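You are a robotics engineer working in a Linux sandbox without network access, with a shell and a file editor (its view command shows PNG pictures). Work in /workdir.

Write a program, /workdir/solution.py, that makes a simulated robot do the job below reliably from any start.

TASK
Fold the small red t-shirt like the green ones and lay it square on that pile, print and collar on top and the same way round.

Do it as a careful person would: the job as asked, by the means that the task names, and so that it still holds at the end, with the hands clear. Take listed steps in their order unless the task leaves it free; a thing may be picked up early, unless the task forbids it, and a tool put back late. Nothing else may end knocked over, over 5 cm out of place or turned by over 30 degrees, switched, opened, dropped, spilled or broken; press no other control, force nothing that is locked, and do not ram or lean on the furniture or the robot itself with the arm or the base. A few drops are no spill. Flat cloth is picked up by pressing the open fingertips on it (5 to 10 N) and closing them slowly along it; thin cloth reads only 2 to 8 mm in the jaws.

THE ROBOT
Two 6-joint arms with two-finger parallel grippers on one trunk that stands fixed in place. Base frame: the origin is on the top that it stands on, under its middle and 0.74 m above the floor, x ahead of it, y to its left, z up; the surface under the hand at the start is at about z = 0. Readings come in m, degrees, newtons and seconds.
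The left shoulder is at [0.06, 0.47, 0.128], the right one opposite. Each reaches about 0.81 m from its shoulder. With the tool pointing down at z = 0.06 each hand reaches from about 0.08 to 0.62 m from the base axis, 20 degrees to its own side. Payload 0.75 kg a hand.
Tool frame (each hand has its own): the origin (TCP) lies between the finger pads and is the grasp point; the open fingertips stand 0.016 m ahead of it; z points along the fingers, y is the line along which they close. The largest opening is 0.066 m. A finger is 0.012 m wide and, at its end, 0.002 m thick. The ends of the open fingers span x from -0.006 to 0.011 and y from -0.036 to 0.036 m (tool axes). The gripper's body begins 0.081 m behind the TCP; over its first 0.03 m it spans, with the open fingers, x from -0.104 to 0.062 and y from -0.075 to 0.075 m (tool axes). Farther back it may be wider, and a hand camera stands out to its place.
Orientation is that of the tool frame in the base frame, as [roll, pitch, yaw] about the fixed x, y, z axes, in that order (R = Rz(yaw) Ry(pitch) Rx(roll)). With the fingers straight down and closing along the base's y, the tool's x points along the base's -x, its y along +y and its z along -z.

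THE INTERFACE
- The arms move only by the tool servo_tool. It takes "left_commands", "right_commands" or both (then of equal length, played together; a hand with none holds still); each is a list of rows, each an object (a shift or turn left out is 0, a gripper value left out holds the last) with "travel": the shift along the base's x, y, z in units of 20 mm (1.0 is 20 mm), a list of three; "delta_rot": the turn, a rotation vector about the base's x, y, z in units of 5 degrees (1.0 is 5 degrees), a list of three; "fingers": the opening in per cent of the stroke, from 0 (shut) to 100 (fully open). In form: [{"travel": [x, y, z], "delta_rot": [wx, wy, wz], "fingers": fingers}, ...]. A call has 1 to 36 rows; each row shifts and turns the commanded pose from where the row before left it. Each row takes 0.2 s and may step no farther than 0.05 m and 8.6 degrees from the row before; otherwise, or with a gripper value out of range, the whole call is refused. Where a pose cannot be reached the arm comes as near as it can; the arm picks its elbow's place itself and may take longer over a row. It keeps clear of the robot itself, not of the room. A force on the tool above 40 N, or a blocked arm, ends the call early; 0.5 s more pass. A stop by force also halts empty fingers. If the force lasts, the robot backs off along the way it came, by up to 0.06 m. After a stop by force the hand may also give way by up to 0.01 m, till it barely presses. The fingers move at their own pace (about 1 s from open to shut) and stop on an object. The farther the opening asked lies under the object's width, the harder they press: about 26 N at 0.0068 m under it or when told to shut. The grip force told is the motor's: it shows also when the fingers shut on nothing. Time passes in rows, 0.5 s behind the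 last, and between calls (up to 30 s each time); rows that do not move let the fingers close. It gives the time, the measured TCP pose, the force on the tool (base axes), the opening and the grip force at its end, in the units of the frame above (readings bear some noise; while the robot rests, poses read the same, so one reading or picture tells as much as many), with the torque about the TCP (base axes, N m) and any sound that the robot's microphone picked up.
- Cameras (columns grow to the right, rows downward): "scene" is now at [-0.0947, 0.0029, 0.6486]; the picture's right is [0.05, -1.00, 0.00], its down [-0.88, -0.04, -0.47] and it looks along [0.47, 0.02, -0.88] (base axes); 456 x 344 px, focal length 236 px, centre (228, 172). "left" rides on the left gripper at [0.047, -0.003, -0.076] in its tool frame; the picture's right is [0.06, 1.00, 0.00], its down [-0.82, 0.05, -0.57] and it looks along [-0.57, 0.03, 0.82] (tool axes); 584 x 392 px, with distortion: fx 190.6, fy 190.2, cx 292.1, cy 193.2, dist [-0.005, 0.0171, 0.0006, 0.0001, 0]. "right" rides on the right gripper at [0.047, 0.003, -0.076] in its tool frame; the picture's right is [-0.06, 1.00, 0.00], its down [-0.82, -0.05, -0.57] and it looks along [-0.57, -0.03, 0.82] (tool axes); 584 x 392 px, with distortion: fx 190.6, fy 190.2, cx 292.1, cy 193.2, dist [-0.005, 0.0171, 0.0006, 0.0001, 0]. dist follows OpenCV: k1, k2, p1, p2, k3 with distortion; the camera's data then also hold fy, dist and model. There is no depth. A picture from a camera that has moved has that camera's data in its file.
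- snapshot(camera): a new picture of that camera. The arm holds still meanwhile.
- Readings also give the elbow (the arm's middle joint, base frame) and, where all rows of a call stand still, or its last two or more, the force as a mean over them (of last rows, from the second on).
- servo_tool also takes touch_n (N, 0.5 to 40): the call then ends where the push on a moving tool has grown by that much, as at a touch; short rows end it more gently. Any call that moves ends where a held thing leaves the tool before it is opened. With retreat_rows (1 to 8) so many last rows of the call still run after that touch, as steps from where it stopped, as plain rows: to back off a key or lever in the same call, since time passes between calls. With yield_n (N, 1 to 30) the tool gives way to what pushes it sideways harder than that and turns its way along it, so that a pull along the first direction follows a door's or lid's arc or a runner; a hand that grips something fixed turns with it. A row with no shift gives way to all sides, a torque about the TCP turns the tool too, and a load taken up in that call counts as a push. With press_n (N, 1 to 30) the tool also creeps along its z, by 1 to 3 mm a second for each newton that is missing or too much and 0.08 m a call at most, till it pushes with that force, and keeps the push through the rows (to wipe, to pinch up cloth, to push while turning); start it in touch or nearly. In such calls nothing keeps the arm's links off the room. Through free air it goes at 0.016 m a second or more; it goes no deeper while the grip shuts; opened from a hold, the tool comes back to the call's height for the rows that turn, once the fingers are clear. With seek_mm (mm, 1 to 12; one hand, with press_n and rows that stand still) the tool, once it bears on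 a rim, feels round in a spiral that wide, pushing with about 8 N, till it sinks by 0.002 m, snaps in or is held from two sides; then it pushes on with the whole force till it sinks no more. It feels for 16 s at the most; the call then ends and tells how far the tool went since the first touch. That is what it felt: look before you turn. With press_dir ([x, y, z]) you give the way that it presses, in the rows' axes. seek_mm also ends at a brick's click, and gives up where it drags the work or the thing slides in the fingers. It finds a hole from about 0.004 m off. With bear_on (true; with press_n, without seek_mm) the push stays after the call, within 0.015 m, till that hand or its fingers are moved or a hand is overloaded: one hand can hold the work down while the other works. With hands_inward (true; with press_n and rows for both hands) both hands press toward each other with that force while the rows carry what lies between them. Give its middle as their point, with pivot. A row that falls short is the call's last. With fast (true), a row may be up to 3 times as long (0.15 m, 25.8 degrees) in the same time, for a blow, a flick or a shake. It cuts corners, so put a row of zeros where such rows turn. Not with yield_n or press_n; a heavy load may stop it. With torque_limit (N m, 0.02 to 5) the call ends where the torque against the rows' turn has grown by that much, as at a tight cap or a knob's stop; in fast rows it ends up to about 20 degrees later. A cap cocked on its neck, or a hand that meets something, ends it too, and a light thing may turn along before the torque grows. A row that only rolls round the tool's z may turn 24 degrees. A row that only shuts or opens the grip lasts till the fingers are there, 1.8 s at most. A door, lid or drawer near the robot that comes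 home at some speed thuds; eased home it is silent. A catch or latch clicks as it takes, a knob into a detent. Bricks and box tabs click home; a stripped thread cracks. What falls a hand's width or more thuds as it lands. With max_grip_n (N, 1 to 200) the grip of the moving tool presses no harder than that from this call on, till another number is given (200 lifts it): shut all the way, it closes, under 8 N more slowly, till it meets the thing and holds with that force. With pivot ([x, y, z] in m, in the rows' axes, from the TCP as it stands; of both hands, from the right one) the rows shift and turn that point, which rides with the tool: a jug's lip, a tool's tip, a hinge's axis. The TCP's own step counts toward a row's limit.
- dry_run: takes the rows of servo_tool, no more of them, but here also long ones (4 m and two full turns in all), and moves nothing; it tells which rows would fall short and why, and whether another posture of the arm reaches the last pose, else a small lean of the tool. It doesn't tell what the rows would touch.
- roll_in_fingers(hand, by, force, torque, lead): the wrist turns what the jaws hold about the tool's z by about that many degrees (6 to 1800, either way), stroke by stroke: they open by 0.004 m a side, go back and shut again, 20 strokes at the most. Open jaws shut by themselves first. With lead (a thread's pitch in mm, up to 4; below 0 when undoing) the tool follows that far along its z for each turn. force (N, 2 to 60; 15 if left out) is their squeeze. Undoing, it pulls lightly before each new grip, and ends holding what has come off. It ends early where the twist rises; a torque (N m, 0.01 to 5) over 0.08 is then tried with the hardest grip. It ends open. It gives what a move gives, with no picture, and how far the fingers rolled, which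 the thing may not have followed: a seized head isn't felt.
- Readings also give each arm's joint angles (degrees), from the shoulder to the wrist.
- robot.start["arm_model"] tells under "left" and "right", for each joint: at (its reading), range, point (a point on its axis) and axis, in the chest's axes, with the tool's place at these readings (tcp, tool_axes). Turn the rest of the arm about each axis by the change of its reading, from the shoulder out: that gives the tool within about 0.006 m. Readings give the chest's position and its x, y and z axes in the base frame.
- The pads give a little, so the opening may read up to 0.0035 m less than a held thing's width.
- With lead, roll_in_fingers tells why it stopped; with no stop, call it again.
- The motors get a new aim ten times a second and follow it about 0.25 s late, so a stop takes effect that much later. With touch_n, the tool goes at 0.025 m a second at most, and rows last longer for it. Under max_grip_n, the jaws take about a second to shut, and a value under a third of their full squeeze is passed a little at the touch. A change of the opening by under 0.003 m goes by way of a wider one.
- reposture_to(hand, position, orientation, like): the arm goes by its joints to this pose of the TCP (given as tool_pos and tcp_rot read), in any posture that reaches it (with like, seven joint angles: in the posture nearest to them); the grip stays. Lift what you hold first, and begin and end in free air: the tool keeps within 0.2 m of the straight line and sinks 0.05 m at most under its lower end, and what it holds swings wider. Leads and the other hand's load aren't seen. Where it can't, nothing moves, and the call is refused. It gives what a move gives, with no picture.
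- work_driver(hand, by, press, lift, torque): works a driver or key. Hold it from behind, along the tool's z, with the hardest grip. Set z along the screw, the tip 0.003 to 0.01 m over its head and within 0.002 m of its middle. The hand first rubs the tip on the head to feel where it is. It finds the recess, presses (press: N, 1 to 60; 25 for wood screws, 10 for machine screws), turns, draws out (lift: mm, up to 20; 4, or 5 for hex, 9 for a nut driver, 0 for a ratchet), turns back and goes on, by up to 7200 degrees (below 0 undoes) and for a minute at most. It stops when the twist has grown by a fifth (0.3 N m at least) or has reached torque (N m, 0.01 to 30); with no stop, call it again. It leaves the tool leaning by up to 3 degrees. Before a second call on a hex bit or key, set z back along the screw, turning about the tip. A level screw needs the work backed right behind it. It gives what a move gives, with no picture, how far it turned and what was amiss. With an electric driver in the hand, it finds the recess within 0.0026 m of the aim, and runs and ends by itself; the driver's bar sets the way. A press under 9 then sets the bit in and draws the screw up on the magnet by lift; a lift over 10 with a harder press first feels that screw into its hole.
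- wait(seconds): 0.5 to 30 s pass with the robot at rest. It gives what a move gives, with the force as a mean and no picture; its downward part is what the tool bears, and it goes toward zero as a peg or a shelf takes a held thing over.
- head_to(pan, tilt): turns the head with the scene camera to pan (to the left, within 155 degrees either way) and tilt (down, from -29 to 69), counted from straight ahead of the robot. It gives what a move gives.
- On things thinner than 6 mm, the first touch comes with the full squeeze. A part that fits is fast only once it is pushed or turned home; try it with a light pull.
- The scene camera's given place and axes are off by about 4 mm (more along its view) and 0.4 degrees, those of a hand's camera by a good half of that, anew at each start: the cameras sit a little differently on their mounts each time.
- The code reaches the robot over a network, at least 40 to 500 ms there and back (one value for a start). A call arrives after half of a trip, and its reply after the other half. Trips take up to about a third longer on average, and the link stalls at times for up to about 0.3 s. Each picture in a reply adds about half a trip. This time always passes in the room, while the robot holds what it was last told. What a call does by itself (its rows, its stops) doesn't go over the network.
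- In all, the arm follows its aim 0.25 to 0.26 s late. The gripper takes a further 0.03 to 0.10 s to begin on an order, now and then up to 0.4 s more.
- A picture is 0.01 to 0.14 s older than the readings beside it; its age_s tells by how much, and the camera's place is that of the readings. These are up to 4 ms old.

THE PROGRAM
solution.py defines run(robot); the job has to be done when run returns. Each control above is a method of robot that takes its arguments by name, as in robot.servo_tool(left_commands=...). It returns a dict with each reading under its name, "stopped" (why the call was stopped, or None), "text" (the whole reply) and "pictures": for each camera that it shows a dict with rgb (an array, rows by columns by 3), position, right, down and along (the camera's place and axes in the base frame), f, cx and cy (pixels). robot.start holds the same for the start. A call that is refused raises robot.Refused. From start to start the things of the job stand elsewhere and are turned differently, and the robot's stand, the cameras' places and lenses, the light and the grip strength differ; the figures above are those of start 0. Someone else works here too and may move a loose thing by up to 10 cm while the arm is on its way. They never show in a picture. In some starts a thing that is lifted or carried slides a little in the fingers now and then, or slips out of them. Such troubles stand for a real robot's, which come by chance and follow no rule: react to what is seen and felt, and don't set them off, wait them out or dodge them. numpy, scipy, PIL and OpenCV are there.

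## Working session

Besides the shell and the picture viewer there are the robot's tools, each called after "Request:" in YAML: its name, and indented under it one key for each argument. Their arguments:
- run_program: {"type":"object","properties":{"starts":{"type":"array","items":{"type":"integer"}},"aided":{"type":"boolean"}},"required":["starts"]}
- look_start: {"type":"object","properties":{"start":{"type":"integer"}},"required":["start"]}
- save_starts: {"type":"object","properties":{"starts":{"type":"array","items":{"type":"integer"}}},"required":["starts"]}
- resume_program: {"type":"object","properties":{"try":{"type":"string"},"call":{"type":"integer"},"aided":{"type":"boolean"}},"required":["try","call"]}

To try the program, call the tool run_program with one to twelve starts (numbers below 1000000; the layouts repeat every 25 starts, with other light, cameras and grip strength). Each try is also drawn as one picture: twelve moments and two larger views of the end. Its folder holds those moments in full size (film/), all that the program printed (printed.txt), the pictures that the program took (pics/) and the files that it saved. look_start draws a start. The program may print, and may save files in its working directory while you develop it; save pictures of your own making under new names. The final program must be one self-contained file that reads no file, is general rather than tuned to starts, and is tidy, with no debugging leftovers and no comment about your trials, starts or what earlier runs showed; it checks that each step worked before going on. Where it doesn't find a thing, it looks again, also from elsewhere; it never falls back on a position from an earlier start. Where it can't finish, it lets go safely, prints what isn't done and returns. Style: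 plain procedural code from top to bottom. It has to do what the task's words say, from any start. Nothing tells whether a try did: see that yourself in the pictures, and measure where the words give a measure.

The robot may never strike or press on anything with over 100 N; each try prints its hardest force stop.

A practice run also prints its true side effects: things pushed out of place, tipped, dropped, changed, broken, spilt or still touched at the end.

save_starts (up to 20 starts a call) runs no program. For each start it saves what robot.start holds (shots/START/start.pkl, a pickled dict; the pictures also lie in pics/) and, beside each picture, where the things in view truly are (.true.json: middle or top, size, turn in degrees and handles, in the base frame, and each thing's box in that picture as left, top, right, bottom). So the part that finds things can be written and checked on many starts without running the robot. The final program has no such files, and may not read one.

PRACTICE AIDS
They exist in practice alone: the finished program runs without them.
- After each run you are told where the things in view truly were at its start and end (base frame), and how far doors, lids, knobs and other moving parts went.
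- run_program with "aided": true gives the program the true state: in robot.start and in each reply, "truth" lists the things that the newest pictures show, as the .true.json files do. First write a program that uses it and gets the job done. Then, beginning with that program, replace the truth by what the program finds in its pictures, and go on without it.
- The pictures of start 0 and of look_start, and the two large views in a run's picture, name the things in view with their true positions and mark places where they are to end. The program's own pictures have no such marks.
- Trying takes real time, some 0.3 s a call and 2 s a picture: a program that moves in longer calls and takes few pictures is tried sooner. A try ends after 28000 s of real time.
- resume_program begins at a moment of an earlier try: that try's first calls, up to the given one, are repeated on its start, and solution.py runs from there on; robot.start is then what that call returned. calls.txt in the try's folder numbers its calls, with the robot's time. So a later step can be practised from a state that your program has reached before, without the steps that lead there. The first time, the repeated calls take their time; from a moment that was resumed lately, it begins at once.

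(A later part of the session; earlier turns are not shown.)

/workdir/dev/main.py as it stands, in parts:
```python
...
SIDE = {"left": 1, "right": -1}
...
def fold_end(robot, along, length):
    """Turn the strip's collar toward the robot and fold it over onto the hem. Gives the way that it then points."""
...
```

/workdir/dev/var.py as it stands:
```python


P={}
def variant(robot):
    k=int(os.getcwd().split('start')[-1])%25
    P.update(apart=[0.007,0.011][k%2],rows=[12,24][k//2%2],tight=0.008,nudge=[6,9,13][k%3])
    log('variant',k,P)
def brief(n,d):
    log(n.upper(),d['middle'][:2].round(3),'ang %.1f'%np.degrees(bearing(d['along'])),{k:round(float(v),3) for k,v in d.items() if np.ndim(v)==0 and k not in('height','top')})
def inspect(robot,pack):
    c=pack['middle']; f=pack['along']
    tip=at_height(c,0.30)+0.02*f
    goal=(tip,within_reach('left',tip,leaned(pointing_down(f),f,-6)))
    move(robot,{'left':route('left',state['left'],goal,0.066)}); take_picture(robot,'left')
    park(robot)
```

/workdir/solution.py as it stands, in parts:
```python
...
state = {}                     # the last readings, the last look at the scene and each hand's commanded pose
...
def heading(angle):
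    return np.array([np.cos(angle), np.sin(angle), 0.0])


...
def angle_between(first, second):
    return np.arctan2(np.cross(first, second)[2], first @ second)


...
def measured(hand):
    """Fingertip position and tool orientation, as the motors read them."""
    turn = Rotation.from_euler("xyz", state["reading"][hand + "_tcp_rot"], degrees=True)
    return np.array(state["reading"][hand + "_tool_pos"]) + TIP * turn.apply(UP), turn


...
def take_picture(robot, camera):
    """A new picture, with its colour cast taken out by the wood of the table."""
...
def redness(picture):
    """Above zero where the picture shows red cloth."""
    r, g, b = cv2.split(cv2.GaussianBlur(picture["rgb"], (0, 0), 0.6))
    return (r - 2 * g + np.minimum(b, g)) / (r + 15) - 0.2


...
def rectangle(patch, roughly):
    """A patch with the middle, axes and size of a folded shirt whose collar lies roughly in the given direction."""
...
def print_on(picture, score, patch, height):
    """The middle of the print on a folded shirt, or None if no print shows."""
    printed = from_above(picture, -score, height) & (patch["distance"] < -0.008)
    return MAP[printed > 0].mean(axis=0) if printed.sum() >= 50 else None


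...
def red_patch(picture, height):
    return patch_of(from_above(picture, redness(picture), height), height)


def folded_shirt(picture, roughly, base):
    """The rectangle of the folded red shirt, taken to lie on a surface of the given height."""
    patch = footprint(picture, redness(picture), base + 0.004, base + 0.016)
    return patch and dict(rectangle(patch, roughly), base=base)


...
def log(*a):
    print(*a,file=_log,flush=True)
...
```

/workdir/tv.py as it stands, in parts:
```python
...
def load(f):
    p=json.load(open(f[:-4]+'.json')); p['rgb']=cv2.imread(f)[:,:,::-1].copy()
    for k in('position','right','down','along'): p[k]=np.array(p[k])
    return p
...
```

View /workdir/pics/m.png

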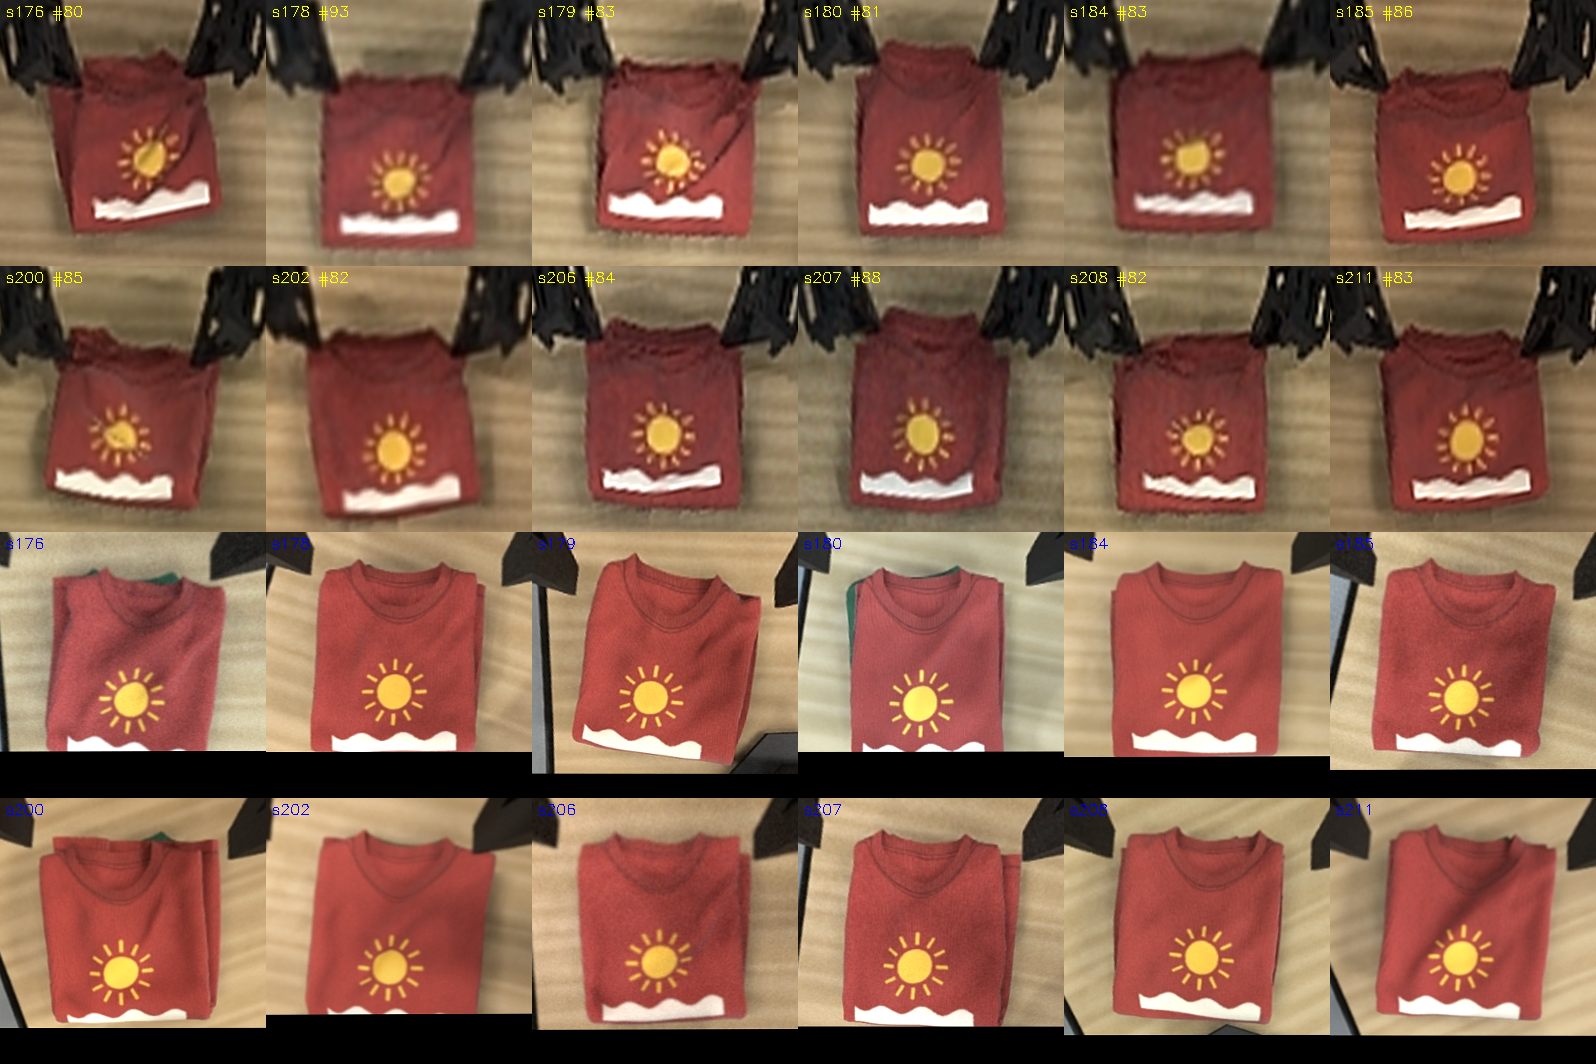

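```bash
cd /workdir; cat > off.py <<'E'
# off.py RUNS: true sideways offset of hem against neck (+ = lower half left), and what the picture before release tells
import os,sys,re,glob,pickle,cv2,numpy as np
os.chdir('/tmp/m_start1'); sys.path.insert(0,'/workdir')
import solution as S
class Rb:
    def snapshot(s,camera): return {'pictures':{camera:s.p}}
rb=Rb()
def wb(p): rb.p=p; return S.take_picture(rb,'x')
red=lambda r:[t for t in r[4] if 'red' in t['name']][0]
def lat(r,c): t=red(r); return (np.mean(t['own_corners'][:2],0)-t['neck'])@c
vec=lambda s:np.array([*map(float,s.split())])
D=[]
for run in sys.argv[1:]:
  for d in sorted(glob.glob(f'/workdir/runs/{run}_start*')):
    L=open(d+'/log.txt').read().split('\n'); R={r[0]:r for r in pickle.load(open(d+'/rec.pkl','rb'))}
    if not any(l.startswith('END') for l in L): continue
    num=lambda l:int(l.split()[0][1:]); i=max(k for k,l in enumerate(L) if l.startswith('radius'))
    j=max(k for k in range(i) if L[k].startswith('STRIP')); n0=num(L[j-1]); n1,n2=[num(l) for l in L[i:] if ' snapshot ' in l][:2]
    npin=[num(l) for l in L[:i] if ' snapshot ' in l][-1]
    e=min(k for k,l in enumerate(L) if l.startswith('END')); n3=[num(l) for l in L[:e] if 'snapshot' in l][-1]
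    st=S.rectangle(S.red_patch(wb(R[n0][2]),0.005),S.heading(0)); pk=S.folded_shirt(wb(R[n2][2]),S.heading(0),0); en=S.folded_shirt(wb(R[n3][2]),S.heading(-0.15),0.042)
    b=lat(R[n0],st['across']); o1=lat(R[n2],pk['across'])-b; o2=lat(R[n3],en['across'])-b
    pre=S.rectangle(S.red_patch(wb(R[n1][2]),0.012),st['along'])
    he=[vec(l.split('[')[1].split(']')[0])/1e3 for l in L[:i] if l.startswith('hand_error')][-2:]
    ch=[vec(l.split('[')[1].split(']')[0])/1e3 for l in L if l.startswith('change')][-2:] or [0,0]
    S.state['reading']=R[npin][3]; g=np.mean([(S.measured(h)[0]+x-st['middle'])@st['across'] for h,x in zip(S.SIDE,he)])
    S.state['reading']=R[n1][3]; hm=np.mean([S.measured(h)[0]+x+y for h,x,y in zip(S.SIDE,he,ch)],0)
    f1=(pre['middle']-hm)@pre['across']+g; f2=np.degrees(S.angle_between(st['along'],pre['along']))
    rim=pre['outline']-pre['middle']; u,v=rim@pre['along'],rim@pre['across']; k=(u<0)&(np.abs(v)<0.07); f3=-np.degrees(np.polyfit(v[k],u[k],1)[0])
    p=wb(R[n1][2]); r_,g_,b_=cv2.split(p['rgb']); pr=S.print_on(p,S.redness(p),pre,0.028); f4=(pre['middle']-pr)@pre['across']
    D.append([o1*1e3,o2*1e3,f1*1e3,f2,f3,f4*1e3])
    if run==sys.argv[-1]: print(d[-12:],np.round(D[-1],1))
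  A=np.array(D[-12:]); print(run,'fold %.1f sd %.1f | end %.1f sd %.1f'%(A[:,0].mean(),A[:,0].std(),A[:,1].mean(),A[:,1].std()))
D=np.array(D); print(np.corrcoef(D.T)[:2].round(2))
for cols in ([2],[3],[4],[5],[3,4],[2,3],[2,3,4],[2,3,4,5]):
    X=np.c_[D[:,cols],np.ones(len(D))]; w=np.linalg.lstsq(X,D[:,0],rcond=None)[0]; print(cols,w.round(2),'res',(X@w-D[:,0]).std().round(1))
print('end vs fold',np.polyfit(D[:,0],D[:,1],1).round(2),(D[:,1]-np.polyval(np.polyfit(D[:,0],D[:,1],1),D[:,0])).std().round(1))
E
python3 off.py 020 025 026 027
```

```text
020 fold 1.5 sd 3.7 | end -5.0 sd 4.1
025 fold 7.4 sd 7.0 | end 2.0 sd 8.4
026 fold 11.8 sd 7.7 | end 5.3 sd 7.4
027_start176 [24.5 17.4 13.7  8.   0.2  8.8]
027_start178 [18.   6.7  4.9  1.  -0.9  3.3]
027_start179 [ 5.9  3.   0.9  3.4 -0.6 -4.2]
027_start180 [ 3.4 -0.7  2.1  0.9 -1.3 -0.1]
027_start184 [11.7 10.1  5.3  0.2 -1.1  2.5]
027_start185 [23.  10.7  4.1 -1.4  0.6  6.5]
027_start200 [ -1.7 -15.5  -1.5 -13.3   4.6  -1.9]
027_start202 [15.2  8.7  8.   4.8  5.8  7.3]
027_start206 [ 0.4 -7.1 -0.3  1.5 -2.4 -1.3]
027_start207 [ -6.2 -15.3   1.9  -0.4   1.5  -7. ]
027_start208 [10.1  6.7  7.6 -1.  -1.6  9.5]
027_start211 [11.7  7.2  4.   2.2  0.5  1. ]
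027 fold 9.7 sd 9.2 | end 2.6 sd 9.9
[[ 1.    0.94  0.65  0.46 -0.18  0.52]
 [ 0.94  1.    0.61  0.46 -0.22  0.54]]
[2] [1.16 2.83] res 6.2
[3] [0.95 6.97] res 7.3
[4] [-0.74  7.87] res 8.0
[5] [1.   6.35] res 7.0
[3, 4] [ 0.92 -0.25  7.05] res 7.2
[2, 3] [0.99 0.44 3.19] res 6.0
[2, 3, 4] [ 1.01  0.36 -0.46  3.25] res 5.9
[2, 3, 4, 5] [ 0.78  0.39 -0.29  0.49  3.47] res 5.7
end vs fold [ 1.   -6.34] 3.0
```

```bash
cd /workdir; python3 off.py 025 | head -12 | cut -c1-30 | tr '\n' ' '; cat buildx.sh; cat dev/exp_head.py; cat > dev/exp.py <<'E'
_move=move
def move(robot, paths, **k):
    if len(next(iter(paths.values())))==14 and not k:
        for i in range(0,14,2):
            ok=_move(robot,{h:p[i:i+2] for h,p in paths.items()}); take_picture(robot,'scene'); log('ARC')
        return ok
    return _move(robot,paths,**k)
def run(robot):
    state["reading"] = robot.start
    state["shoulder"] = {h: np.array([0.06,0.47*s,0.128]) for h,s in SIDE.items()}
    state.update({hand: measured(hand) for hand in SIDE})
    fold_end(robot, heading(np.pi), 0.213)
E
sh buildx.sh; grep -B1 STRIP runs/027_start176/log.txt runs/027_start200/log.txt | cut -c1-100
```

```text
025_start175 [ 3.1 -2.7  4.9 - 025_start176 [11.5  5.3 12.7   025_start177 [10.9  6.8 12.9   025_start178 [ 4.2  0.5  3.6   025_start179 [ -6.2 -14.9   1. 025_start180 [ 4.4 -0.7  0.3 - 025_start181 [ 8.6  4.5  4.1 - 025_start182 [ 1.5 -6.9 -0.5 - 025_start183 [15.  10.1  2.7 - 025_start184 [23.  20.2  9.8   025_start185 [ 6.4 -0.   9.1 - 025_start186 [ 6.7  1.2  6.7   cat dev/main.py dev/var.py dev/exp_head.py dev/exp.py dev/dbg.py > solution.py; python3 -m py_compile solution.py && echo built; date


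def begin(robot):
    state["reading"] = robot.start
    state["shoulder"] = {h: np.array([0.06, 0.47*s, 0.128]) for h, s in SIDE.items()}
    if "arm_model" in robot.start:
        state["shoulder"] = {hand: np.add(robot.start["chest position"], robot.start["arm_model"][hand]["point"][1]) for hand in SIDE}
    state.update({hand: measured(hand) for hand in SIDE})
    variant(robot)
built
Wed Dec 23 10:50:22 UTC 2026
runs/027_start176/log.txt-#53 snapshot t=None real=440 scene
runs/027_start176/log.txt:STRIP [ 0.279 -0.042] ang -91.5 {'length': 0.443, 'width': 0.181}
--
runs/027_start176/log.txt-#62 snapshot t=None real=541 scene
runs/027_start176/log.txt:STRIP [0.383 0.004] ang -178.4 {'length': 0.452, 'width': 0.179}
--
runs/027_start176/log.txt-#70 snapshot t=None real=554 scene
runs/027_start176/log.txt:STRIP [0.383 0.004] ang -178.4 {'length': 0.452, 'width': 0.179}
--
runs/027_start176/log.txt-#85 snapshot t=None real=853 scene
runs/027_start176/log.txt:STRIP [ 0.514 -0.003] ang -172.6 {'length': 0.217, 'width': 0.195}
--
runs/027_start200/log.txt-#55 snapshot t=None real=410 scene
runs/027_start200/log.txt:STRIP [0.277 0.037] ang 91.7 {'length': 0.443, 'width': 0.182}
--
runs/027_start200/log.txt-#65 snapshot t=None real=512 scene
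runs/027_start200/log.txt:STRIP [0.374 0.001] ang 177.3 {'length': 0.454, 'width': 0.179}
--
runs/027_start200/log.txt-#73 snapshot t=None real=526 scene
runs/027_start200/log.txt:STRIP [0.375 0.001] ang 177.4 {'length': 0.456, 'width': 0.179}
--
runs/027_start200/log.txt-#90 snapshot t=None real=917 scene
runs/027_start200/log.txt:STRIP [ 0.506 -0.003] ang 169.6 {'length': 0.208, 'width': 0.196}
```

Request:
resume_program:
  try: "027_start176"
  call: 61
  aided: true

```text
start 176: the program ran to its end; ended at 144 s after 37 calls; force stops 0; side effects: none; picture: runs/028_start176/film.png
truly, at the start (base frame, m): small red t-shirt middle [0.382, -0.046, 0.002], its own corners (two of the hem, then the upper outer ends) [[0.13, -0.18, 0.002], [0.175, 0.15, 0.002], [0.529, 0.189, 0.003], [0.462, -0.311, 0.003]], the middle of its top edge [0.583, -0.073, 0.002], 100% lying open; folded green t-shirt middle [0.314, 0.426, 0.031], turned -99.0 degrees; folded green t-shirt middle [0.324, 0.423, 0.01], turned -102.0 degrees
truly, at the end (base frame, m): small red t-shirt middle [0.491, -0.001, 0.013], its own corners (two of the hem, then the upper outer ends) [[0.583, 0.061, 0.014], [0.574, 0.0, 0.011], [0.484, -0.009, 0.014], [0.529, -0.036, 0.022]], the middle of its top edge [0.597, 0.007, 0.003], 27% lying open; folded green t-shirt middle [0.314, 0.426, 0.031], turned -99.0 degrees; folded green t-shirt middle [0.324, 0.423, 0.01], turned -102.0 degrees; blue work shorts middle [0.325, -0.528, 0.027], its own corners (two of the hem, then the upper outer ends) [[0.363, -0.485, 0.002], [0.236, -0.49, 0.001], [0.296, -0.487, 0.013], [0.325, -0.439, 0.001]], the middle of its top edge [0.184, -0.504, 0.034], 24% lying open;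 brown sample box right back ear middle [0.351, 0.679, 0.002], turned to 0.0 degrees (shut 90.0, open 0.0); brown sample box right lid wing middle [0.448, 0.69, 0.002], turned to 0.0 degrees (shut 90.0, open 0.0); brown sample box right side middle [0.253, 0.679, 0.002], turned to 0.0 degrees (shut 90.0, open 0.0)
truly, parts that move: brown sample box right back ear turns from 90 (shut) to 0 (open) degrees: 0 at the start, 0 to 0 on the way, 0 at the end; brown sample box right lid wing turns from 90 (shut) to 0 (open) degrees: 0 at the start, 0 to 0 on the way, 0 at the end; brown sample box right side turns from 90 (shut) to 0 (open) degrees: 0 at the start, 0 to 0 on the way, 0 at the end
```

Request:
resume_program:
  try: "027_start200"
  call: 64
  aided: true

```text
start 200: the program ran to its end; ended at 149 s after 39 calls; force stops 0; side effects: none; picture: runs/029_start200/film.png
truly, at the start (base frame, m): small red t-shirt middle [0.392, -0.041, 0.002], its own corners (two of the hem, then the upper outer ends) [[0.232, -0.277, 0.002], [0.117, 0.035, 0.002], [0.412, 0.236, 0.003], [0.587, -0.238, 0.003]], the middle of its top edge [0.582, 0.029, 0.002], 100% lying open; folded green t-shirt middle [0.414, 0.424, 0.031], turned -108.0 degrees; folded green t-shirt middle [0.423, 0.425, 0.01], turned -110.0 degrees; blue work shorts middle [0.325, -0.528, 0.027], its own corners (two of the hem, then the upper outer ends) [[0.363, -0.485, 0.002], [0.236, -0.49, 0.001], [0.296, -0.487, 0.013], [0.325, -0.439, 0.001]], the middle of its top edge [0.184, -0.504, 0.034], 24% lying open
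truly, at the end (base frame, m): small red t-shirt middle [0.475, -0.008, 0.013], its own corners (two of the hem, then the upper outer ends) [[0.579, 0.023, 0.015], [0.566, -0.065, 0.013], [0.511, 0.03, 0.015], [0.452, -0.032, 0.005]], the middle of its top edge [0.586, -0.018, 0.007], 27% lying open; folded green t-shirt middle [0.414, 0.424, 0.031], turned -108.0 degrees; folded green t-shirt middle [0.423, 0.425, 0.01], turned -110.0 degrees; blue work shorts middle [0.325, -0.528, 0.027], its own corners (two of the hem, then the upper outer ends) [[0.363, -0.485, 0.002], [0.236, -0.49, 0.001], [0.296, -0.487, 0.013], [0.325, -0.439, 0.001]], the middle of its top edge [0.184, -0.504, 0.034], 24% lying open; brown sample box right back ear middle [0.351, 0.679, 0.002], turned to 0.0 degrees (shut 90.0, open 0.0); brown sample box right lid wing middle [0.448, 0.69, 0.002], turned to 0.0 degrees (shut 90.0, open 0.0); brown sample box right side middle [0.253, 0.679, 0.002], turned to 0.0 degrees (shut 90.0, open 0.0)
truly, parts that move: brown sample box right back ear turns from 90 (shut) to 0 (open) degrees: 0 at the start, 0 to 0 on the way, 0 at the end; brown sample box right lid wing turns from 90 (shut) to 0 (open) degrees: 0 at the start, 0 to 0 on the way, 0 at the end; brown sample box right side turns from 90 (shut) to 0 (open) degrees: 0 at the start, 0 to 0 on the way, 0 at the end
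```

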